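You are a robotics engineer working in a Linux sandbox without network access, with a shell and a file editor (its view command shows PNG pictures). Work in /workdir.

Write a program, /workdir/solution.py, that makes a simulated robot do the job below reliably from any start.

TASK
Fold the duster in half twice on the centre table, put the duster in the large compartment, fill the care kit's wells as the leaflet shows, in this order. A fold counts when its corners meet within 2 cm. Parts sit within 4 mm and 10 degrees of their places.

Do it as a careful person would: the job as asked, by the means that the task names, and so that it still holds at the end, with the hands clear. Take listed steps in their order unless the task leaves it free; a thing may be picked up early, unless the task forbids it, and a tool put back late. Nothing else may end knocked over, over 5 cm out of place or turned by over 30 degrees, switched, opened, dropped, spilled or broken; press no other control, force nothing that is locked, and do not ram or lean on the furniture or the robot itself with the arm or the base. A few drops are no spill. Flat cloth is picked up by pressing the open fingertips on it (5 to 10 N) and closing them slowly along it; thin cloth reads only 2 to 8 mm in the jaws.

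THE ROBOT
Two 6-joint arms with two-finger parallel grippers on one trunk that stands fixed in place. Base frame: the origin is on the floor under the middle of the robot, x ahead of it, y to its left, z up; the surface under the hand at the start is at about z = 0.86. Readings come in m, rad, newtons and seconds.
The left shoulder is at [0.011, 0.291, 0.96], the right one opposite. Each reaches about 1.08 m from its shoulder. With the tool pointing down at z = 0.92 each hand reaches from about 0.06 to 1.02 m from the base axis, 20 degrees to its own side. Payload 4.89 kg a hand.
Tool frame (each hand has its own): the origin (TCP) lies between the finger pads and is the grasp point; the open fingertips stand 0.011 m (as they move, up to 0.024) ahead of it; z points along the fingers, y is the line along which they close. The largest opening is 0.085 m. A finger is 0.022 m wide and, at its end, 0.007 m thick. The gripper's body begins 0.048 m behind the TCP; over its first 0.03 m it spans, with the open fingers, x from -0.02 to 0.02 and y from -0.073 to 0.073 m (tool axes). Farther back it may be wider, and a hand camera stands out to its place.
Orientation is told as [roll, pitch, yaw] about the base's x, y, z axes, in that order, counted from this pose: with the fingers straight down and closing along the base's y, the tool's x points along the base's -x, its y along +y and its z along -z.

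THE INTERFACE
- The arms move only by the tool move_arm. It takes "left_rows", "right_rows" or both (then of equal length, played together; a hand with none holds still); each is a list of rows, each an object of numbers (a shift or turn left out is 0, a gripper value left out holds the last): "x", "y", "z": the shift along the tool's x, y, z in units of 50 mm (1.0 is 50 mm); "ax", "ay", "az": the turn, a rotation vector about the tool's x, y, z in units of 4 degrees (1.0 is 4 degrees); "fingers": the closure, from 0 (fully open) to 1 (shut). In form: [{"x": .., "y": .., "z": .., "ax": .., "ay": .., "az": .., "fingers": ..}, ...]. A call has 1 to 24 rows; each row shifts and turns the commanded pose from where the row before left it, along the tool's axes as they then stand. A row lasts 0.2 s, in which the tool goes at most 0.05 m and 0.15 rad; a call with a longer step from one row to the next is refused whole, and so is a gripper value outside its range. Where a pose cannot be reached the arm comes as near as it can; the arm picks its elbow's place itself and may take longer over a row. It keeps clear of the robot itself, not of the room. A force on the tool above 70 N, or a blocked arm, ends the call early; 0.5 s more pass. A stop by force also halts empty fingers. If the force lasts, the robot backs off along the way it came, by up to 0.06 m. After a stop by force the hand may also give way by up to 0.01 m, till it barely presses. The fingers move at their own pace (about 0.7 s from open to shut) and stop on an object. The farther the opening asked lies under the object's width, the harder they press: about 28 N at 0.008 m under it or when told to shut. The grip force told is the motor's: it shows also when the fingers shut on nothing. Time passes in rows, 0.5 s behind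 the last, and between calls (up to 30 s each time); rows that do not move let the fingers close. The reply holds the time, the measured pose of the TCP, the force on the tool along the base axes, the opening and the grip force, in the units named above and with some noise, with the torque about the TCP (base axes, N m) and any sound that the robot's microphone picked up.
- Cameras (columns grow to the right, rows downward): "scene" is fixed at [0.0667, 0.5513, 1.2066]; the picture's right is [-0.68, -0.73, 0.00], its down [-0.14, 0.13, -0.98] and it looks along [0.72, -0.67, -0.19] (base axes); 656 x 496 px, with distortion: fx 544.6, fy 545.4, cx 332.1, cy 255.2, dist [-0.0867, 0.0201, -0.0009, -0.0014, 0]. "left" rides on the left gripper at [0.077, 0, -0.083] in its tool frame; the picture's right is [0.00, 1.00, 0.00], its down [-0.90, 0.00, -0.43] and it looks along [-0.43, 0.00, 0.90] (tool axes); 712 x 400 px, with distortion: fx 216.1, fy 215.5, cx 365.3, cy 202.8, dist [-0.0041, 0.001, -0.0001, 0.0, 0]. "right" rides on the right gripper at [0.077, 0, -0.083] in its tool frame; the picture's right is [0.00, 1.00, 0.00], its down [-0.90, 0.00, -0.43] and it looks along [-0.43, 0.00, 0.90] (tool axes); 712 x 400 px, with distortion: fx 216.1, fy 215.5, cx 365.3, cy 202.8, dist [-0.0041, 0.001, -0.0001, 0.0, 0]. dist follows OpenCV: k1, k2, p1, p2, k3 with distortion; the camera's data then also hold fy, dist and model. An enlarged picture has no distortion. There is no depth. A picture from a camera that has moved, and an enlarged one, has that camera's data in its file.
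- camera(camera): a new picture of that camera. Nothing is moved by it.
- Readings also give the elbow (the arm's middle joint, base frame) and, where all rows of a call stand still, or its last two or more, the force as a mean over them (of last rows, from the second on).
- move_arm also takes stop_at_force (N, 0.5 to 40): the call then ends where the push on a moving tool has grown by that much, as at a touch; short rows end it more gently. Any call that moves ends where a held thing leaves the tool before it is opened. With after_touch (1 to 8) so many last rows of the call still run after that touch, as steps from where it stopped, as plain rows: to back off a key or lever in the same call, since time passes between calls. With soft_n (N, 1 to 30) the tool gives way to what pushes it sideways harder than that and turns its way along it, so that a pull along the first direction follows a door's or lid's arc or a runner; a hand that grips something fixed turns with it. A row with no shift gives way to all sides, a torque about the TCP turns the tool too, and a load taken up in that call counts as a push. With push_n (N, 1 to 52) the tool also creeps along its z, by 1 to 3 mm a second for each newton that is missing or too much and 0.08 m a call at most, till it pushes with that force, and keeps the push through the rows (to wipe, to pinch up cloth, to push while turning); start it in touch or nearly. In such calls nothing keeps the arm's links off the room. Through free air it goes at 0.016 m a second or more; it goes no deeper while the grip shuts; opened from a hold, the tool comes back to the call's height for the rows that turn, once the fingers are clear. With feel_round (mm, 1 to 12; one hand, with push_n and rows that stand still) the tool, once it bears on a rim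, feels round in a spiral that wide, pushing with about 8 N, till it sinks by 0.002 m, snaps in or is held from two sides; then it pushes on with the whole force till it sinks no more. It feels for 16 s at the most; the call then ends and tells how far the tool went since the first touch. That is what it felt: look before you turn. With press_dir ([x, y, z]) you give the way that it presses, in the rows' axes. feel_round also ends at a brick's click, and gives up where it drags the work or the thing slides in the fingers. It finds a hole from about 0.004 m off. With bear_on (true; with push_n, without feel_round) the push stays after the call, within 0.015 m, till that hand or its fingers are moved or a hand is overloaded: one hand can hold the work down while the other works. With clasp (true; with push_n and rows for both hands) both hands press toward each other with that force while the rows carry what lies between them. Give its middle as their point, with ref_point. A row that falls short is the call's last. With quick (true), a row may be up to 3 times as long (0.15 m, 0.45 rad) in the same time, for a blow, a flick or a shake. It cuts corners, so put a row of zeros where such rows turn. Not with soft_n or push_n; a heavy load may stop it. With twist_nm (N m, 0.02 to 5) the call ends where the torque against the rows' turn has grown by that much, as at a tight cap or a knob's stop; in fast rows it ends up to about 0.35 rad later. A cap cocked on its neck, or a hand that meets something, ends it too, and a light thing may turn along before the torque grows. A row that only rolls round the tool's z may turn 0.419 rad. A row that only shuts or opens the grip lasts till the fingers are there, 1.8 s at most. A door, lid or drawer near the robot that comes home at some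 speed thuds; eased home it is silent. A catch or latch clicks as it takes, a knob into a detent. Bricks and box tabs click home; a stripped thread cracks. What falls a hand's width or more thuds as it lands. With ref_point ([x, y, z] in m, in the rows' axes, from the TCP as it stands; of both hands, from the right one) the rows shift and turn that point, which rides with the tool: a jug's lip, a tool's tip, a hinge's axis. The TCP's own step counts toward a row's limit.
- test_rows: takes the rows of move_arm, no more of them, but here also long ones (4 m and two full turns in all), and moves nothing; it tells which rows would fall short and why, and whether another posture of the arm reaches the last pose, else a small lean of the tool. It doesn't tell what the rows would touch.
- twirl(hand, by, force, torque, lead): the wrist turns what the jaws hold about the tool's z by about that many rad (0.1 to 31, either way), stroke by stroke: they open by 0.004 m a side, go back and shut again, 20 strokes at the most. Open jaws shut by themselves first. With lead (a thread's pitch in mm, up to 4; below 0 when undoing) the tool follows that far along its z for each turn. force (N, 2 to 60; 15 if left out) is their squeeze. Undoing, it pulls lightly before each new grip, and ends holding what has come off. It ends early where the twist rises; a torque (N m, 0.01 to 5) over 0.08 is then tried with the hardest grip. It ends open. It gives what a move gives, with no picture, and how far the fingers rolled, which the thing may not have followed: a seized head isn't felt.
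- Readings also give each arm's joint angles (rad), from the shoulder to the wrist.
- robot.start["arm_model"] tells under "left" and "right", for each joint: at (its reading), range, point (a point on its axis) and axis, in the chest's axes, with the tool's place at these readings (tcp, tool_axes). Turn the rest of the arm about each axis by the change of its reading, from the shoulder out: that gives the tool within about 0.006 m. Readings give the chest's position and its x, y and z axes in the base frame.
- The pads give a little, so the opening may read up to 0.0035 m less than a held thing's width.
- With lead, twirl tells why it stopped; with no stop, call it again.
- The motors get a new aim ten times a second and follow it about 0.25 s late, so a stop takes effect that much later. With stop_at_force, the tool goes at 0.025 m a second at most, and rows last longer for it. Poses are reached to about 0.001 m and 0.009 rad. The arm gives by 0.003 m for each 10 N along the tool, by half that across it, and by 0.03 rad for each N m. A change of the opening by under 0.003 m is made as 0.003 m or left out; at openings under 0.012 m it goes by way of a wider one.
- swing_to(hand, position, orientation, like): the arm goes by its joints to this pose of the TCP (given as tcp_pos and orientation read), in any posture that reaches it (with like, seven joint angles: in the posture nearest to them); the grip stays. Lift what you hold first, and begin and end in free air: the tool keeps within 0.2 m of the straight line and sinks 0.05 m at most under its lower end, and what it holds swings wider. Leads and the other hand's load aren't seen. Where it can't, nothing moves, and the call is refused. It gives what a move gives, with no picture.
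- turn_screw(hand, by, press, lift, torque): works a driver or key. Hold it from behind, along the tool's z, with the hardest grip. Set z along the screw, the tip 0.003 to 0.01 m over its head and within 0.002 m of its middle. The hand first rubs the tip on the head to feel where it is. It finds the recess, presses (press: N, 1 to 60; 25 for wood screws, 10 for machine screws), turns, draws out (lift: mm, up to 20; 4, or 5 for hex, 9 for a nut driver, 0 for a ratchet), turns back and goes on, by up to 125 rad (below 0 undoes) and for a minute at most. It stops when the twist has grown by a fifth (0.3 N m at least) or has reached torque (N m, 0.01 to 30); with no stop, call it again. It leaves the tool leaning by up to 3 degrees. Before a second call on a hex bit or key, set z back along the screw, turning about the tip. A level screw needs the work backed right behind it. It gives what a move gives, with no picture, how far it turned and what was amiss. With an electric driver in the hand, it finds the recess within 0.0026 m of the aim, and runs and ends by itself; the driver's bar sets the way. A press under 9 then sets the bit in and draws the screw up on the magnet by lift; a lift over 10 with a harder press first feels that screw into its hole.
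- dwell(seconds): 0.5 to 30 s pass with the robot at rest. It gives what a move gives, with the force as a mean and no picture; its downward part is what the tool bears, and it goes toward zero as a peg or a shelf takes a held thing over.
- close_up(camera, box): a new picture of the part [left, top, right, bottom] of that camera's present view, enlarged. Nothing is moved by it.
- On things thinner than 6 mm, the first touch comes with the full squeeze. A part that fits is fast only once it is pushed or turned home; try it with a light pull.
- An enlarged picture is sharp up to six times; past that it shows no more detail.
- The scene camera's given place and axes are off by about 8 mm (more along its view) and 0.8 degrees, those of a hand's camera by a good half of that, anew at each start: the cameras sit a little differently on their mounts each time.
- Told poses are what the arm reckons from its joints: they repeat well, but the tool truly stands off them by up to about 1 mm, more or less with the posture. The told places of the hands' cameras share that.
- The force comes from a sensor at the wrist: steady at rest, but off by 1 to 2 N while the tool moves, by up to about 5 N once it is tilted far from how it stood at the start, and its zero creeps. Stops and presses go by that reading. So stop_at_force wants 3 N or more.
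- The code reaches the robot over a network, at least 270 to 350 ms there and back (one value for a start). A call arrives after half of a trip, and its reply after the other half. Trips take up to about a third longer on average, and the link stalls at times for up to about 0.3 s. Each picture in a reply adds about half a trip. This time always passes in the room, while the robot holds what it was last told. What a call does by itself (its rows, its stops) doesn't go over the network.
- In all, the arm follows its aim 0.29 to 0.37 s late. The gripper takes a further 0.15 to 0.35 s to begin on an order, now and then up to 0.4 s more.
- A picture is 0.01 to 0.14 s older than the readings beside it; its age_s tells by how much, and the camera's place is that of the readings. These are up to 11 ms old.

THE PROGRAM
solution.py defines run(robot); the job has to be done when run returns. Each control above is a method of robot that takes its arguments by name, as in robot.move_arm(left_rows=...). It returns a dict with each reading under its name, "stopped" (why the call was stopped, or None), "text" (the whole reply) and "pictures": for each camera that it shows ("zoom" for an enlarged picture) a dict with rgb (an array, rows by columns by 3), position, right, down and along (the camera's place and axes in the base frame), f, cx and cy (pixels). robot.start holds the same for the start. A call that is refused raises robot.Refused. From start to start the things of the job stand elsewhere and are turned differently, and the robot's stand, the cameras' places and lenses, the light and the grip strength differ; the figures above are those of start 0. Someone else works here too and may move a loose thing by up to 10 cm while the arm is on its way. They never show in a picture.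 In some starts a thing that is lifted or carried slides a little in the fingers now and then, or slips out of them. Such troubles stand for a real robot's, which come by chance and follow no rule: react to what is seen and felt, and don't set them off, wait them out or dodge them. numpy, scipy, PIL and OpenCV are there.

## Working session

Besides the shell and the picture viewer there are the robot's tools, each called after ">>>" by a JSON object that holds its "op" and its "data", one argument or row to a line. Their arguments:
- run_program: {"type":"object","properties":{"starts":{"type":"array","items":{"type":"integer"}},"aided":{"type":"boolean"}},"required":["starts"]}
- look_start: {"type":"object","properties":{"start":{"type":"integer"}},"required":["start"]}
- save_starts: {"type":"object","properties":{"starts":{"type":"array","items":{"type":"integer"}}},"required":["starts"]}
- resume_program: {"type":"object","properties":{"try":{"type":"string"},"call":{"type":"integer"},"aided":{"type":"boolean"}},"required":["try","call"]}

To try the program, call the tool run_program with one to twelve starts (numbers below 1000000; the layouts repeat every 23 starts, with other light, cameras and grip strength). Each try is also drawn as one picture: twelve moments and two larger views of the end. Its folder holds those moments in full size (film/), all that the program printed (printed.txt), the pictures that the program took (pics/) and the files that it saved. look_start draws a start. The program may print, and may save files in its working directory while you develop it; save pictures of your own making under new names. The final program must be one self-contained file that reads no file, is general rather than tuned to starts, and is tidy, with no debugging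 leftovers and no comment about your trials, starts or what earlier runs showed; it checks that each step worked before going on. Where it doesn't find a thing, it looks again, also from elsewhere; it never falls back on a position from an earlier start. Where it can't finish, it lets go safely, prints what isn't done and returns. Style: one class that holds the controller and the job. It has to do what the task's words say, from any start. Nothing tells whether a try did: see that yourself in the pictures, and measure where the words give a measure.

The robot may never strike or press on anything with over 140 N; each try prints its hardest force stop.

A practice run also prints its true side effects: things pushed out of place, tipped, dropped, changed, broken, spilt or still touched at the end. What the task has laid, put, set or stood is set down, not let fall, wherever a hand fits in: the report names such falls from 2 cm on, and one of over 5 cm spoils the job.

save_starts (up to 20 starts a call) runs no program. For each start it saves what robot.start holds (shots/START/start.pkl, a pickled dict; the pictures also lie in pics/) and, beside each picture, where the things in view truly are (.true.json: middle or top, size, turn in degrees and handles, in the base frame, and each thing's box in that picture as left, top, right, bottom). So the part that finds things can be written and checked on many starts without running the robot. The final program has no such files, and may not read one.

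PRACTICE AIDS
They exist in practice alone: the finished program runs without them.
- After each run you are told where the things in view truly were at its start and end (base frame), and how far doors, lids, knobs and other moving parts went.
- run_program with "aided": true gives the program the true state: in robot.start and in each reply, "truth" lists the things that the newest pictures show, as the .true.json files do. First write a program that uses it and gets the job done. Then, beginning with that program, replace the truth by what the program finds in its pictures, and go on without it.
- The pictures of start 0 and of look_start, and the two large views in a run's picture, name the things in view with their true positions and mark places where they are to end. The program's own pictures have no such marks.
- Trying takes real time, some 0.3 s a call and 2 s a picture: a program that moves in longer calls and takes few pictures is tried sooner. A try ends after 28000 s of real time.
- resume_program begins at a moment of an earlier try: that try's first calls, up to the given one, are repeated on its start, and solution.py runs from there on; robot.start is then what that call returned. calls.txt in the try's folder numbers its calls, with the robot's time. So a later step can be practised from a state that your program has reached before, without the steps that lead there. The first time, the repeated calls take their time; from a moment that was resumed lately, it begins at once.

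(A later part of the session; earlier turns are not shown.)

View /workdir/v/a.png

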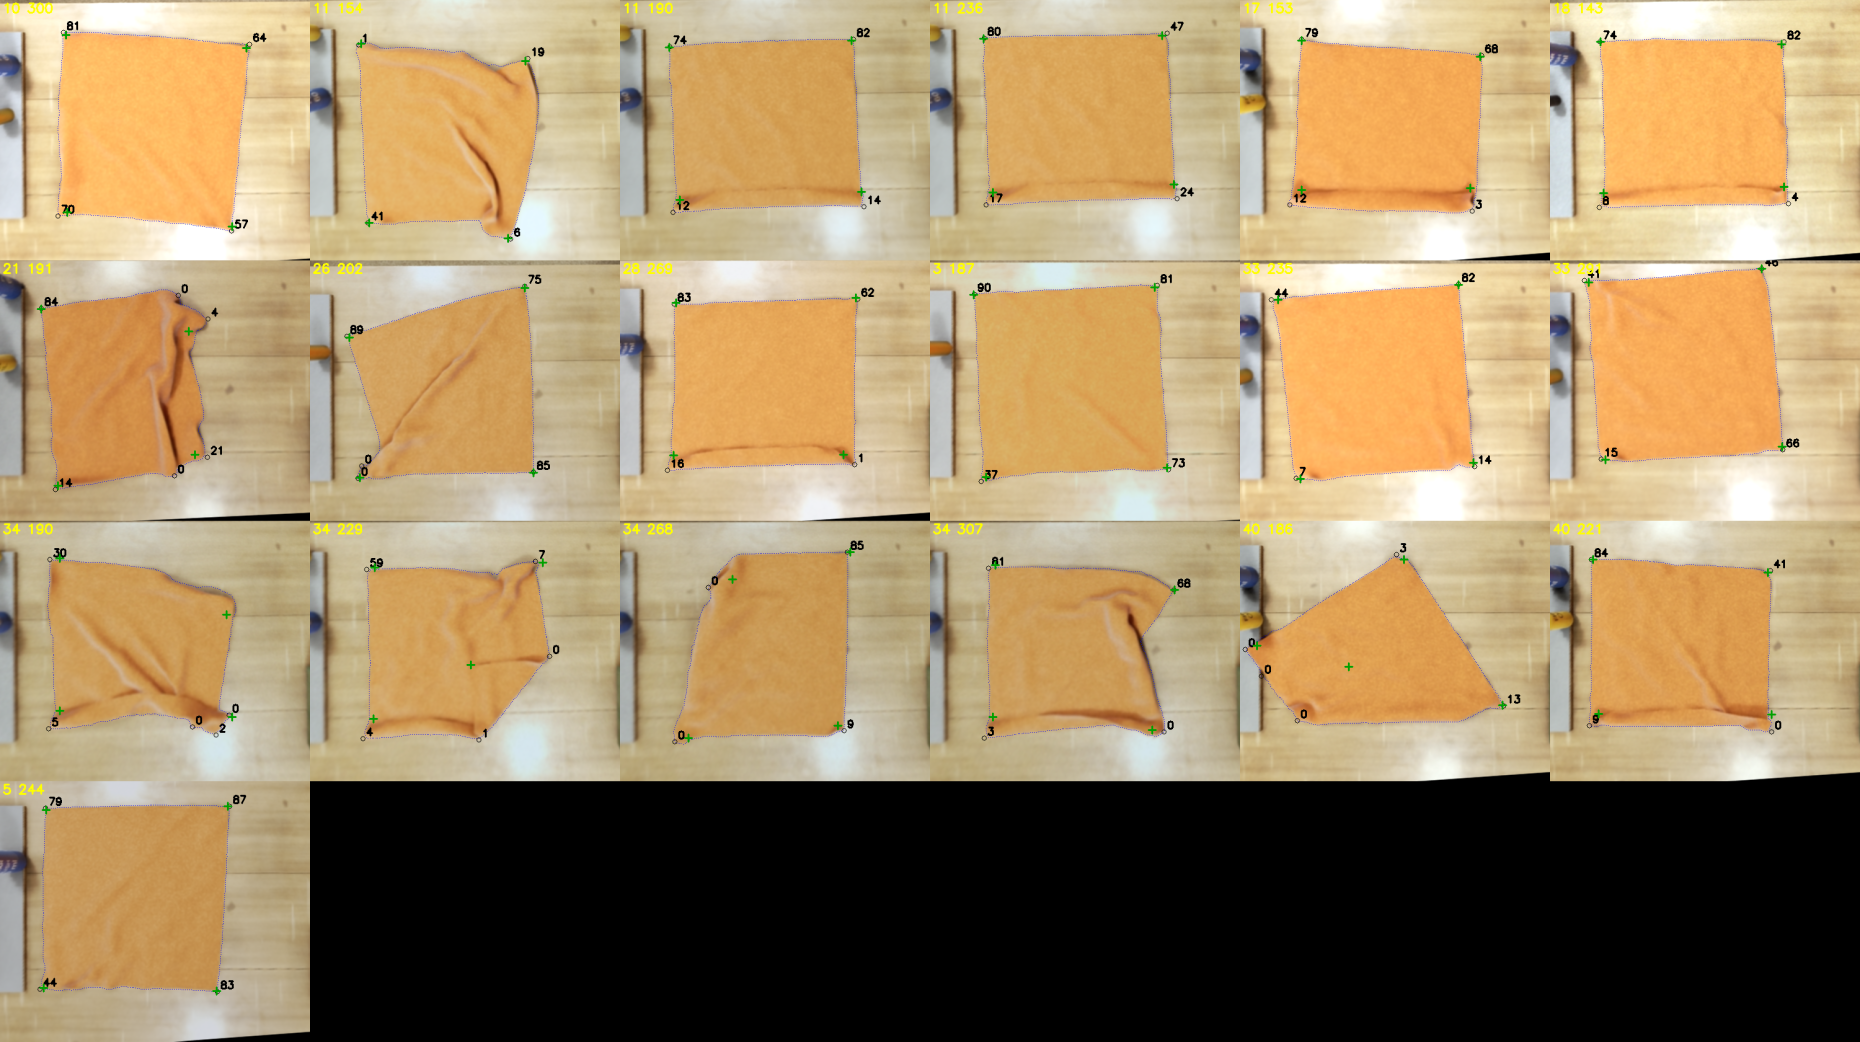

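```bash
cd /workdir && ls && cat mk.sh && wc -l src/* && cat src/00_head.py src/10_util.py src/15_cloth.py
```

```text
base.py
cl.py
cv.py
ds.py
e1.py
e10.py
e2.py
e3.py
e4.py
e5.py
e6.py
e7.py
e8.py
e9.py
ed.py
fake.py
mk.sh
mont.py
pics
pl.py
rp.py
runs
shots
solution.py
src
src_v1
start0
t1.py
t2.py
t3.py
t4.py
t5.py
t6.py
t7.py
t8.py
tmp
tr.py
v
w1.py
w2.py
w2h.py
w3.py
w4.py
x16.py
#!/bin/bash
cd /workdir; cat src/[0-8]*.py src/dbg.py "$@" > /workdir/solution.py
    75 src/00_head.py
   167 src/10_util.py
    65 src/15_cloth.py
   264 src/20_motion.py
   433 src/30_camera.py
   328 src/40_parts.py
   366 src/50_duster.py
    51 src/dbg.py
  1749 total
"""Fold the duster twice, stow it in the care kit and fill the kit's wells."""
import itertools

import cv2
import numpy as np
from scipy import ndimage
from scipy.optimize import least_squares
from scipy.spatial.transform import Rotation

HANDS = ("right", "left")
UP = np.array([0.0, 0.0, 1.0])
TOOL_DOWN = np.diag([-1.0, 1.0, -1.0])
CORNERS = np.array(list(itertools.product((-1.0, 1.0), repeat=3)))

# Arms and grippers (m).
SIDE = {"right": 1.0, "left": -1.0}
SHOULDER = {"right": np.array([0.06, -0.42, 0.96]), "left": np.array([0.06, 0.42, 0.96])}
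UPPER_ARM, FOREARM, WRIST_ASIDE, WRIST_LINK, WRIST_TO_TCP = 0.425, 0.392, 0.134, 0.1, 0.242
STRETCH = 0.803
FULL_OPENING = 0.085
CAMERA_MOUNT = np.array([0.077, 0.0, -0.083])
CAMERA_AXES = np.array([[0.0, -0.903, -0.43], [1.0, 0.0, 0.0], [0.0, -0.43, 0.903]])
CLEAR_SIGHT = np.array([-0.15, 0.0, 0.989])

# Heights (m), and rectangles (near, far, right, left) measured from the middle of the case.
TABLE, BOARD, CASE_FLOOR, PLATE, RIM = 0.86, 0.87, 0.875, 0.89, 0.896
BOARD_SIZE = np.array([0.296, 0.444])
CASE_AREA = (-0.105, 0.105, -0.165, 0.165)
PLATE_AREA = (-0.1, 0.1, -0.16, -0.048)
COMPARTMENT_AREA = (-0.1, 0.1, -0.042, 0.16)
UNSEEN = np.array([1.0, 0.0, TABLE]), np.eye(3), np.array([0.5, 1.0, 0.11])

# The leaflet's parts in its order: the well's place in the case, the cylinders (radius, from, to, colour)
# that make up the part, and whether a lid's seam marks its top.
PARTS = {
    "fret oil": {"well": (0.072, -0.132), "seam": False,
                 "shape": [(0.013, 0.0, 0.054, "yellow"), (0.0088, 0.064, 0.082, "black")]},
    "polish": {"well": (0.072, -0.076), "seam": False,
               "shape": [(0.017, 0.0, 0.07, "blue"), (0.0088, 0.08, 0.1, "black")]},
    "slide": {"well": (0.024, -0.132), "seam": False, "shape": [(0.012, 0.0, 0.058, "brass")]},
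    "brush": {"well": (0.024, -0.076), "seam": False,
              "shape": [(0.0105, 0.0, 0.046, "green"), (0.0113, 0.046, 0.0715, "bristle")]},
    "lube stick": {"well": (-0.024, -0.132), "seam": True, "shape": [(0.009, 0.0, 0.046, "black")]},
    "pin tube": {"well": (-0.024, -0.076), "seam": True, "shape": [(0.011, 0.0, 0.05, "purple")]},
    "wax pot": {"well": (-0.072, -0.132), "seam": True, "shape": [(0.015, 0.0, 0.036, "white")]},
    "pick tin": {"well": (-0.072, -0.076), "seam": True, "shape": [(0.018, 0.0, 0.034, "red")]},
}
WELL_PLAY = 0.0008
CARRY_STEP = 0.016
SEAM = 0.8
SURE, LIKELY = 0.45, 0.22
TAKING_ROOM, LEAVING_ROOM, SAG = 0.014, 0.007, 0.005

# The duster's side, and where it is pinched: how far beside a corner, how far within the hem and from what opening.
DUSTER = 0.29
BESIDE, WITHIN, PINCH_OPENING = 0.016, 0.013, 0.038

# The fingertips' way (ahead, up) for a fold, from where the trailing hem comes to lie; and into the compartment, from its middle.
FOLD_PATH = (-0.08, 0.3), (0.185, 0.1), (0.15, 0.122), (0.085, 0.088), (0.042, 0.04), (0.022, 0.008)
STOW_PATH = (0.06, 0.185), (0.065, 0.135), (-0.045, 0.012)

# Ranges of hue (degrees), saturation and brightness, with the grey board as white, and the step in tone
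# to be expected at a thing's edge; the most telling colours first.
COLOURS = {
    "blue": ((200, 245), (0.25, 2), (0.1, 9), 0.35),
    "purple": ((255, 305), (0.2, 2), (0.1, 9), 0.35),
    "red": ((-15, 13), (0.35, 2), (0.2, 9), 0.35),
    "green": ((75, 165), (0.15, 2), (0.1, 9), 0.35),
    "yellow": ((40, 66), (0.42, 2), (0.4, 9), 0.3),
    "brass": ((29, 54), (0.52, 2), (-1, 9), 0.35),
    "bristle": ((10, 44), (0.12, 0.55), (-1, 0.78), 0.5),
    "black": ((-99, 999), (-1, 0.42), (-1, 0.7), 0.7),
    "white": ((-99, 999), (-1, 0.22), (0.8, 9), 0.2),
}


class Trouble(Exception):
    """A step did not work out."""


def vec(*numbers):
    return np.array(numbers, float)


def unit(v):
    return v / np.maximum(np.linalg.norm(v, axis=-1, keepdims=True), 1e-12)


def heading(angle):
    return vec(np.cos(angle), np.sin(angle), 0.0)


def at_height(point, z):
    return vec(point[0], point[1], z)


def turn(rotation_vector):
    return Rotation.from_rotvec(rotation_vector).as_matrix()


def tool_axes(pointing, closing):
    """The tool's axes, as columns, for a pointing and a closing direction."""
    z = unit(pointing)
    y = unit(closing - np.sum(closing * z, -1, keepdims=True) * z)
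    return np.stack([np.cross(y, z), y, z], -1)


def tip_ahead(opening):
    """How far the fingertips stand ahead of the TCP."""
    return np.interp(opening, [0.0, 0.021, 0.042, 0.064, 0.085], [0.024, 0.0235, 0.0215, 0.0175, 0.011])


def project(view, points):
    """Pixels at which a view shows points of the base frame."""
    local = (points - view["position"]) @ view["axes"]
    depth = np.maximum(local[..., 2], 1e-3)
    x, y = local[..., 0] / depth, local[..., 1] / depth
    k1, k2, p1, p2, k3 = view["dist"]
    r2 = np.minimum(x * x + y * y, 5.0)
    gain = 1 + r2 * (k1 + r2 * (k2 + r2 * k3))
    u = x * gain + 2 * p1 * x * y + p2 * (r2 + 2 * x * x)
    v = y * gain + 2 * p2 * x * y + p1 * (r2 + 2 * y * y)
    return np.stack([u, v], -1) * view["focal"] + view["centre"]


def sample(image, pixels):
    """Bilinear values of an image at a two-dimensional array of pixels."""
    pixels = np.clip(pixels, -10, 4000).astype(np.float32)
    return cv2.remap(image, pixels, None, cv2.INTER_LINEAR, borderMode=cv2.BORDER_CONSTANT)


def box_distance(points, box):
    """Signed distance of points from a box (centre, axes, half sizes)."""
    centre, axes, half = box
    beyond = np.abs((points - centre) @ axes) - half
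    return np.linalg.norm(np.maximum(beyond, 0), axis=-1) + np.minimum(beyond.max(-1), 0)


def placed(frame, points):
    """Base-frame places of points given in a level frame (x, y, turn)."""
    return at_height(frame, 0) + points @ turn(frame[2] * UP).T


def in_frame(frame, points):
    return (points - at_height(frame, 0)) @ turn(frame[2] * UP)


def box_on(frame, area, bottom, top):
    near, far, right, left = area
    return (placed(frame, vec(near + far, right + left, bottom + top) / 2), turn(frame[2] * UP),
            vec(far - near, left - right, top - bottom) / 2)


def freedom(axis, rise=1e-5, lean=1e-4):
    """The shifts and turns, as rows of their likely size, by which a resting part may be off its supposed pose."""
    if axis[2] > 0.99:
        return np.diag([0.02, 0.02, rise]), lean * np.eye(3)[:2]
    tipping = unit(np.cross(axis, UP))
    return np.diag([0.02, 0.02, rise]), np.array([lean * tipping, 0.15 * np.cross(axis, tipping)])


def inside(points, area, margin=0.0):
    near, far, right, left = area
    return ((points[..., 0] > near - margin) & (points[..., 0] < far + margin)
            & (points[..., 1] > right - margin) & (points[..., 1] < left + margin))


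def widened(area, by, aside=None):
    aside = by if aside is None else aside
    return area[0] - by, area[1] + by, area[2] - aside, area[3] + aside


def grid(area, step, z):
    near, far, right, left = area
    x, y = np.meshgrid(np.arange(near, far, step), np.arange(right, left, step), indexing="ij")
    return np.stack([x, y, np.full_like(x, z)], -1)


def pixels_per_metre(view, point):
    return view["focal"][0] / np.maximum((point - view["position"]) @ view["axes"][:, 2], 0.03)


def likeness(view, colour):
    """How well each pixel fits a colour, from 0 to 1."""
    if colour not in view["likeness"]:
        fit = 1.0
        for channel, (low, high), softness in zip(cv2.split(view["hsv"]), COLOURS[colour][:3], (8, 0.12, 0.25)):
            fit = fit * np.clip(0.5 + np.minimum(channel - low, high - channel) / softness, 0, 1)
        view["likeness"][colour] = fit.astype(np.float32)
    return view["likeness"][colour]


def outline(view, foot, axis, cylinder, count=8, head=None):
    """For arrays of cylinders: points on the outline, their pixels, outward normals and shares of its length.

    What a head (a second cylinder, further up the axis) covers or joins has no share.
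    """
    radius, low, high = cylinder[:3]
    eye = view["position"] - foot
    along = np.sum(eye * axis, -1, keepdims=True)
    near = unit(eye - along * axis + 1e-9)
    grazing = np.arccos(np.minimum(radius / np.maximum(np.sum(eye * near, -1, keepdims=True), 1e-9), 1))
    arc, line = np.linspace(-1, 1, 2 * count, endpoint=False), np.linspace(0, 1, count, endpoint=False)
    angle = np.concatenate([np.where(along > high, np.pi + arc * (np.pi - grazing), -arc * grazing), 0 * line - grazing,
                            np.where(along < low, np.pi - arc * (np.pi - grazing), arc * grazing), 0 * line + grazing], -1)
    height = np.concatenate([0 * arc + high, high + line * (low - high), 0 * arc + low, low + line * (high - low)])
    points = (foot[:, None] + height[:, None] * axis[:, None] + radius * np.cos(angle)[..., None] * near[:, None]
              + radius * np.sin(angle)[..., None] * np.cross(axis, near)[:, None])
    pixels = project(view, points)
    tangent = np.roll(pixels[:, ::2], -1, 1) - pixels[:, ::2]
    points, pixels = points[:, 1::2], pixels[:, 1::2]
    normal = tangent[..., ::-1] * vec(1, -1)
    normal *= np.sign(np.sum(normal * (pixels - pixels.mean(1, keepdims=True)), (1, 2)))[:, None, None]
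    length = np.linalg.norm(normal, axis=-1) * ((grazing > 0) | (angle[:, 1::2] != 0))
    share = length / np.maximum(length.sum(1, keepdims=True), 1e-9)
    if head is not None:
        height = height[1::2]
        share = share * ((height < high) | (along > high + np.sum(eye * near, -1, keepdims=True)))
        for level in np.linspace(head[1], head[2], 3):
            sight = points + ((level - height) / np.maximum(along - height, 1e-3))[..., None] * (view["position"] - points)
            share = share * (np.linalg.norm(sight - (foot + level * axis)[:, None], axis=-1) > head[0] + 0.0005)
    return points, pixels, unit(normal), share


def nearest_edges(image, pixels, normals, reach, tint=None, depth=0.0):
    """The strongest edge along each normal, near ones preferred: its pixel and its steepness.

    Without a tint the image has to brighten there; with one, edges with that tint a depth inside, and not outside, are preferred.
    """
    steps = np.arange(-np.ceil(reach) - 1, np.ceil(reach) + 1.1, 0.5)
    line = pixels[:, None] + steps[:, None] * normals[:, None]
    slope = 2 * np.gradient(sample(image, line), axis=1)
    appeal = 1 / (1 + (steps / reach) ** 2)
    if tint is not None:
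        slope = np.linalg.norm(slope, axis=-1)
        within, without = (sample(tint, line + side * depth * normals[:, None]) for side in (-1, 1))
        appeal = appeal * (0.3 + within) * (1.3 - without)
    peak = (slope[:, 1:-1] >= slope[:, :-2]) & (slope[:, 1:-1] > slope[:, 2:])
    best = 1 + np.argmax(peak * (np.sqrt(np.maximum(slope, 0)) * appeal)[:, 1:-1], 1)
    before, at, after = (slope[np.arange(len(best)), best + k] for k in (-1, 0, 1))
    offset = steps[best] + np.clip(0.25 * (before - after) / np.minimum(before - 2 * at + after, -1e-9), -0.5, 0.5)
    return pixels + offset[:, None] * normals, at * peak.any(1) * (np.abs(offset) <= reach)


def cloth_mask(redness, shown):
    """The largest patch that is redder than the wood, cut out along its sharpest border; None if there is none."""
    smooth = cv2.blur(redness, (9, 9))[shown]
    wood, cloth = np.percentile(smooth, 15), np.percentile(smooth, 98.5)
    wood = np.median(smooth[smooth < (wood + cloth) / 2])
    level = (redness - wood) / max(cloth - wood, 1e-3)
    labels, count = ndimage.label(ndimage.binary_opening((level > 0.4) & shown, iterations=4))
    if count == 0 or cloth - wood < 0.1:
        return None
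    core = labels == 1 + np.argmax(np.bincount(labels.ravel())[1:])
    table = ndimage.binary_erosion(level < 0.18, iterations=2) | ~shown | (ndimage.distance_transform_edt(~core) > 45)
    image = np.dstack([np.clip(60 + 150 * level, 0, 255).astype(np.uint8)] * 3)
    flooded = cv2.watershed(image, np.where(core, 2, table).astype(np.int32))
    return ndimage.binary_opening(ndimage.binary_fill_holes(flooded == 2), iterations=2)


def border_of(mask):
    """Points round a mask (row, column, 0), anticlockwise and one cell apart."""
    contour = max(cv2.findContours(mask.astype(np.uint8), cv2.RETR_EXTERNAL, cv2.CHAIN_APPROX_NONE)[0], key=len)
    points = ndimage.gaussian_filter1d(contour[:, 0, ::-1].astype(float), 1.5, axis=0, mode="wrap")
    points = np.vstack([points, points[0]])
    along = np.concatenate([[0], np.cumsum(np.linalg.norm(np.diff(points, axis=0), axis=1))])
    steps = np.arange(0, along[-1], 1.0)
    points = np.stack([np.interp(steps, along, points[:, 0]), np.interp(steps, along, points[:, 1]), 0 * steps], 1)
    return points + np.cross(unit(np.roll(points, -2, 0) - np.roll(points, 2, 0)), UP)


def stretch_of(border, first, last):
    """The border's points from one index to another, either way round."""
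    way = 1 if last > first else -1
    return border[np.arange(first, last + way, way) % len(border)]


def line_through(points):
    """The middle and the direction of a row of points, and how far they stray from that line."""
    middle = points.mean(0)
    _, spread, axes = np.linalg.svd(points - middle, full_matrices=False)
    return middle, axes[0] * np.sign(axes[0] @ (points[-1] - points[0])), spread[1] / np.sqrt(len(points))


def corners_of(border):
    """The border's sharp outward turns: where their sides meet, the ways along them and how square they are (0 to 1)."""
    before, after = unit(border - np.roll(border, 12, 0)), unit(np.roll(border, -12, 0) - border)
    turning = np.arctan2(np.cross(before, after)[:, 2], np.sum(before * after, 1))
    corners = []
    for index in np.flatnonzero((turning > 0.6) & (turning == ndimage.maximum_filter1d(turning, 25, mode="wrap"))):
        (a, back, wavy), (b, on, wavier) = (line_through(stretch_of(border, index + 6 * way, index + 36 * way)) for way in (-1, 1))
        angle = np.arccos(np.clip(back @ on, -1, 1))
        point = a + back * np.cross(b - a, on)[2] / np.cross(back, on)[2] if 0.5 < angle < 2.3 else border[index]
        gap = np.linalg.norm(point - border[index])
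        square = np.exp(-((angle - np.pi / 2) / 0.35) ** 2 - (wavy ** 2 + wavier ** 2) / 0.0012 ** 2 - (gap / 0.009) ** 2)
        corners.append({"index": index, "point": point if gap < 0.008 else border[index], "sides": {-1: back, 1: on},
                        "inward": np.cross(UP, unit(before[index] + after[index])), "square": square, "angle": angle, "wavy": np.hypot(wavy, wavier), "gap": gap})
    return corners


def straight_run(border, index, way):
    """Over how many points the border runs straight on from an index."""
    points = stretch_of(border, index + 4 * way, index + 310 * way) - border[(index + 4 * way) % len(border)]
    for count in range(20, len(points), 2):
        if np.abs(np.cross(points[:count], unit(points[count]))[:, 2]).max() > 0.003 + 0.00003 * count:
            break
    return 4 + np.argmax(points[:count] @ unit(points[count // 2]) - np.abs(np.cross(points[:count], unit(points[3 * count // 4]))[:, 2]))
```

```bash
cd /workdir && cat src/20_motion.py
```

```text
class CareKitJob:
    """The controller and the job."""

    def __init__(self, robot):
        self.robot = robot
        self.state = dict(robot.start)
        self.aim = {hand: self.pose(hand) for hand in HANDS}
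        self.mount = {hand: np.zeros(6) for hand in HANDS}
        self.fixtures = {"table": [(vec(1.0, 0.0, TABLE - 0.5), np.eye(3), vec(0.6, 2.0, 0.5))]}
        self.white = {hand: None for hand in HANDS}
        self.case = None
        self.bench = None
        self.board = None
        self.zone = None
        self.lining = 0.0
        self.seated = set()
        self.grip = None
        self.parts = {}
        self.load = {hand: None for hand in HANDS}

    # ---- readings and plain motion ----

    def call(self, control, **arguments):
        reply = getattr(self.robot, control)(**arguments)
        self.state.update(reply)
        return reply

    def pose(self, hand):
        axes = Rotation.from_euler("xyz", self.state[hand + "_orientation"]).as_matrix() @ TOOL_DOWN
        return vec(*self.state[hand + "_tcp_pos"]), axes

    def width(self, hand):
        return self.state[hand + "_grip_width"]

    def play(self, paths, opening=None, **options):
        """Runs paths of equal length (hand: positions, axes); returns why they stopped, if they did."""
        rows = {}
        for hand, (points, axes) in paths.items():
            before = np.concatenate([[self.aim[hand][1]], axes[:-1]])
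            steps = np.diff(points, axis=0, prepend=[self.aim[hand][0]])
            shifts = np.einsum("nij,ni->nj", before, steps) / 0.05
            turns = Rotation.from_matrix(before.transpose(0, 2, 1) @ axes).as_rotvec(degrees=True) / 4
            rows[hand] = [dict(zip(("x", "y", "z", "ax", "ay", "az"), map(float, row)))
                          for row in np.hstack([shifts, turns])]
            if opening is not None:
                for row, value in zip(rows[hand], np.broadcast_to(opening, len(points))):
                    row["fingers"] = float(np.clip(1 - value / FULL_OPENING, 0, 1))
        stop = None
        for first in range(0, len(points), 24):
            reply = self.call("move_arm", **{hand + "_rows": rows[hand][first:first + 24] for hand in rows}, **options)
            stop = reply["stopped"] or ("out of reach" if "out of reach" in reply["text"] else None)
            if stop:
                break
        for hand, (points, axes) in paths.items():
            measured = self.pose(hand)
            strayed = np.linalg.norm(measured[0] - points[-1]) > 0.0025 or np.abs(measured[1] - axes[-1]).max() > 0.03
            self.aim[hand] = measured if stop or strayed else (points[-1], axes[-1])
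        return stop

    def trace(self, ways, step=0.045, swing=0.13):
        """Row poses from the present aims through waypoints (each hand: pose), clear of the wrist's end stops."""
        now = {hand: self.aim[hand] for hand in ways[0]}
        pieces = {hand: [] for hand in now}
        for way in ways:
            ends, count = {}, 1
            for hand, (point, axes) in way.items():
                both = np.array([now[hand][0], point]), np.array([now[hand][1], axes])
                roll = self.skeleton(hand, *both)["roll"]
                ends[hand] = both[0], both[1][:, :, 2], roll
                angle = max(Rotation.from_matrix(both[1][0].T @ axes).magnitude(), abs(roll[1] - roll[0]))
                count = max(count, int(np.ceil(max(np.linalg.norm(point - both[0][0]) / step, angle / swing) - 1e-6)))
            while True:
                share = np.linspace(0, 1, count + 1)[:, None]
                piece = {hand: self.rolled(hand, *(e[0] + share * (e[1] - e[0]) for e in ends[hand])) for hand in way}
                fastest = max(Rotation.from_matrix(axes[:-1].transpose(0, 2, 1) @ axes[1:]).magnitude().max()
                              for _, axes in piece.values())
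                if fastest < 0.147 or count > 200:
                    break
                count += 1
            for hand, (points, axes) in piece.items():
                arm = self.skeleton(hand, points, axes)
                points = points - np.maximum(arm["stretch"] - STRETCH - 0.004, 0)[:, None] * unit(arm["root"] - SHOULDER[hand])
                pieces[hand].append((points[1:], axes[1:]))
            now = way
        return {hand: tuple(np.concatenate(column) for column in zip(*pieces[hand])) for hand in pieces}

    def move(self, ways, step=0.045, opening=None, **options):
        return self.play(self.trace(ways, step), opening, **options)

    def shift(self, hands, by, **options):
        return self.move([{hand: (self.aim[hand][0] + by, self.aim[hand][1]) for hand in hands}], **options)

    def stay(self, hands, rows, opening=None, **options):
        return self.play({hand: tuple(np.repeat([a], rows, 0) for a in self.aim[hand]) for hand in hands},
                         opening, **options)

    # ---- arm model and clearances ----

    @staticmethod
    def skeleton(hand, points, axes):
        """The arm's joints, its stretch and the wrist's roll for arrays of tool poses."""
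        pointing = axes[..., 2]
        wrist = points - WRIST_TO_TCP * pointing
        out = wrist - SHOULDER[hand]
        aside = np.arcsin(WRIST_ASIDE / np.maximum(np.hypot(out[:, 0], out[:, 1]), 0.2))
        azimuth = np.arctan2(out[:, 1], out[:, 0]) - SIDE[hand] * aside
        ahead = np.stack([np.cos(azimuth), np.sin(azimuth), 0 * azimuth], -1)
        across = np.cross(UP, ahead)
        link = unit(np.cross(pointing, across))
        knuckle = wrist - WRIST_LINK * link
        root = knuckle - SIDE[hand] * WRIST_ASIDE * across
        span = root - SHOULDER[hand]
        stretch = np.linalg.norm(span, axis=-1)
        along = (stretch ** 2 + UPPER_ARM ** 2 - FOREARM ** 2) / (2 * stretch)
        rise = np.sqrt(np.maximum(UPPER_ARM ** 2 - along ** 2, 0))
        elbow = SHOULDER[hand] + along[:, None] * unit(span) + rise[:, None] * np.cross(unit(span), across)
        side = np.cross(pointing, link)
        roll = np.arctan2(-np.sum(axes[..., 0] * side, -1), -np.sum(axes[..., 0] * link, -1))
        return {"wrist": wrist, "link": link, "side": side, "knuckle": knuckle, "root": root, "elbow": elbow,
                "aside": knuckle - root, "stretch": stretch, "roll": roll, "skew": np.abs(np.sum(pointing * across, -1))}

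    def rolled(self, hand, points, pointing, roll):
        """Tool poses from positions, pointing directions and the wrist's roll."""
        pointing = unit(pointing)
        arm = self.skeleton(hand, points, np.stack([pointing] * 3, -1))
        x = -np.cos(roll) * arm["link"] - np.sin(roll) * arm["side"]
        return points, np.stack([x, np.cross(pointing, x), pointing], -1)

    def reachable(self, hand, points, axes, stretch=STRETCH):
        arm = self.skeleton(hand, points, axes)
        return ((arm["stretch"] < stretch) & (arm["stretch"] > 0.2) & (np.abs(arm["roll"]) < 2.95)
                & (arm["skew"] < 0.9) & (arm["link"][:, 2] > -0.9))

    @staticmethod
    def finger_balls(opening):
        """Balls (x, y, z, radius in the tool frame) that outline the two fingers' ends."""
        half, tip = opening / 2, tip_ahead(opening)
        outline = [(0.0, 0.0), (0.007, 0.0), (0.0125, 0.007), (0.0125, 0.022), (0.0125, 0.036), (0.0, 0.012), (0.0, 0.025)]
        return np.array([(x, s * (half + y), tip - back, 0.0)
                         for s in (-1, 1) for y, back in outline for x in (-0.011, 0.0, 0.011)])

    @staticmethod
    def hand_balls(opening):
        """Balls that outline the linkage, the gripper's body and the camera."""
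        half, tip = opening / 2, tip_ahead(opening)
        bend = 0.05 + 0.08 * opening
        links = [(x, s * y, z, 0.011) for s in (-1, 1) for x in (-0.008, 0.008) for y, z in (
            (half + 0.004, tip - 0.046), (half + 0.022, tip - 0.051), ((half + 0.022 + bend) / 2, tip - 0.07),
            (bend + 0.002, tip - 0.09))]
        body = [(0, -0.012, -0.066, 0.02), (0, 0.012, -0.066, 0.02), (0, -0.024, -0.087, 0.02), (0, 0.024, -0.087, 0.02),
                (-0.04, 0, -0.096, 0.021), (0.081, -0.008, -0.099, 0.022), (0.081, 0.008, -0.099, 0.022),
                (0.055, 0, -0.113, 0.012)]
        return np.array(links + body + [(0, 0, z, 0.043) for z in np.arange(-0.118, -0.28, -0.035)])

    def balls(self, hand, points, axes, opening, fingers=True, loaded=True):
        """Centres (pose, ball, 3) and radii of the balls that cover hand, load and arm."""
        local = [self.hand_balls(opening)]
        if fingers:
            local.append(self.finger_balls(opening))
            if loaded and self.load[hand] is not None:
                local.append(self.load[hand])
        local = np.vstack(local)
        arm = self.skeleton(hand, points, axes)
        bones = [(arm["wrist"], arm["knuckle"], (-0.2, 0.35, 0.7, 1.0), 0.046),
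                 (arm["knuckle"], arm["root"], (0.33, 0.66, 1.0, 1.2), 0.046),
                 (arm["root"], arm["elbow"], np.arange(0.12, 0.9, 0.12), 0.046),
                 (arm["elbow"], arm["elbow"] + arm["aside"], (0.0, 0.5, 1.1), 0.07),
                 (arm["elbow"] + arm["aside"], SHOULDER[hand] + arm["aside"], (0.2, 0.4, 0.6), 0.065)]
        joints = np.stack([a + share * (b - a) for a, b, shares, _ in bones for share in shares], 1)
        centres = np.concatenate([points[:, None] + local[:, :3] @ axes.transpose(0, 2, 1), joints], 1)
        return centres, np.concatenate([local[:, 3], [radius for *_, shares, radius in bones for _ in shares]])

    def distance(self, points, skip=()):
        """Signed distance of points from the known fixtures and parts."""
        nearest = np.full(points.shape[:-1], np.inf)
        for name, (solid, *hollows) in self.fixtures.items():
            if name not in skip:
                gaps = [box_distance(points, solid)] + [-box_distance(points, hollow) for hollow in hollows]
                nearest = np.minimum(nearest, np.max(gaps, 0))
        for name, part in self.parts.items():
            if name not in skip:
                nearest = np.minimum(nearest, self.part_distance(name, part, points))
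        return nearest

    def part_distance(self, name, part, points):
        along = (points - part["foot"]) @ part["axis"]
        radial = np.sqrt(np.maximum(np.sum((points - part["foot"]) ** 2, -1) - along ** 2, 0))
        nearest = np.inf
        for radius, low, high, _ in PARTS[name]["shape"]:
            a, b = radial - radius, np.maximum(low - along, along - high)
            nearest = np.minimum(nearest, np.hypot(np.maximum(a, 0), np.maximum(b, 0)) + np.minimum(np.maximum(a, b), 0))
        return nearest

    def clearance(self, hand, points, axes, opening, skip=(), loaded=True):
        centres, radii = self.balls(hand, points, axes, opening, loaded=loaded)
        return (self.distance(centres, skip) - radii).min(-1)

    def arms_apart(self, right, left, opening=0.04):
        """The gap between the two arms for pairs of poses."""
        (a, ra), (b, rb) = (self.balls(hand, *poses, opening, fingers=False) for hand, poses in zip(HANDS, (right, left)))
        squares = np.sum(a * a, -1)[:, :, None] + np.sum(b * b, -1)[:, None] - 2 * a @ b.transpose(0, 2, 1)
        return (np.sqrt(np.maximum(squares, 0)) - ra[:, None] - rb).min((1, 2))

    def apart_from_other(self, hand, points, axes):
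        poses = {other: tuple(a[None] for a in self.aim[other]) for other in HANDS}
        poses[hand] = points, axes
        return self.arms_apart(poses["right"], poses["left"], FULL_OPENING)

    # ---- planned motion ----

    @staticmethod
    def leanings(axes, most=1.0):
        """The given tool axes leant in all directions, least lean first, and the angles of lean."""
        vectors = np.array([np.zeros(3)] + [angle * heading(direction) for angle in np.arange(0.1, most + 0.01, 0.1)
                                            for direction in np.arange(12) * np.pi / 6])
        return turn(vectors) @ axes, np.linalg.norm(vectors, axis=1)

    def within_reach(self, hand, point, axes):
        """The pose at a point with the least lean from the given axes that the arm reaches."""
        leant, _ = self.leanings(axes)
        good = self.reachable(hand, np.broadcast_to(point, (len(leant), 3)), leant, STRETCH - 0.004)
        return point, leant[np.argmax(good)]

    def travel(self, goals, opening=None, skip=(), margin=0.012, step=0.045):
        """Takes one or both hands to poses on the lowest way that is clear of everything."""
        size = {hand: max(self.width(hand), opening or 0.0) for hand in goals}
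        best = None
        for height, back in [(0, 0)] + list(itertools.product((*np.arange(0.93, 1.05, 0.015), 1.08, 1.13, 1.19), (0.0, 0.1))):
            def over(hand, pose):
                home = unit(at_height(SHOULDER[hand] - pose[0], 0))
                return self.within_reach(hand, at_height(pose[0] + back * home, max(pose[0][2], height)), pose[1])
            ways = [{hand: over(hand, poses[hand]) for hand in goals} for poses in (self.aim, goals)] if height else []
            fine = self.trace(ways + [goals], 0.012, 0.06)
            score = np.inf
            for hand, path in fine.items():
                gaps = self.clearance(hand, *path, size[hand], skip)
                travelled = np.cumsum(np.linalg.norm(np.diff(path[0], axis=0, prepend=path[0][:1]), axis=1))
                wanted = np.minimum(gaps[0] + 0.1 * travelled, gaps[-1] + 0.1 * (travelled[-1] - travelled)) - 0.002
                score = min(score, (gaps - np.minimum(wanted, margin)).min())
                if not self.reachable(hand, *path, STRETCH + 0.006).all():
                    score = min(score, -0.05)
            apart = (self.arms_apart(fine["right"], fine["left"]) if len(goals) == 2
                     else self.apart_from_other(hand, *fine[hand]))
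            score = min(score, apart.min() - min(0.01, apart[0], apart[-1]))
            if best is None or score > best[0]:
                best = score, ways
            if score >= 0:
                break
        if best[0] < 0.004 - margin:
            raise Trouble("no clear way for the arm")
        stop = self.move(best[1] + [goals], step, opening)
        if stop:
            raise Trouble("the arm was stopped: " + stop)

    def rest_pose(self, hand):
        return vec(0.45, -SIDE[hand] * 0.36, 1.17), TOOL_DOWN

    def rest(self, *hands):
        away = {hand: self.rest_pose(hand) for hand in hands
                if np.linalg.norm(self.aim[hand][0] - self.rest_pose(hand)[0]) > 0.02}
        if away:
            self.travel(away)
```

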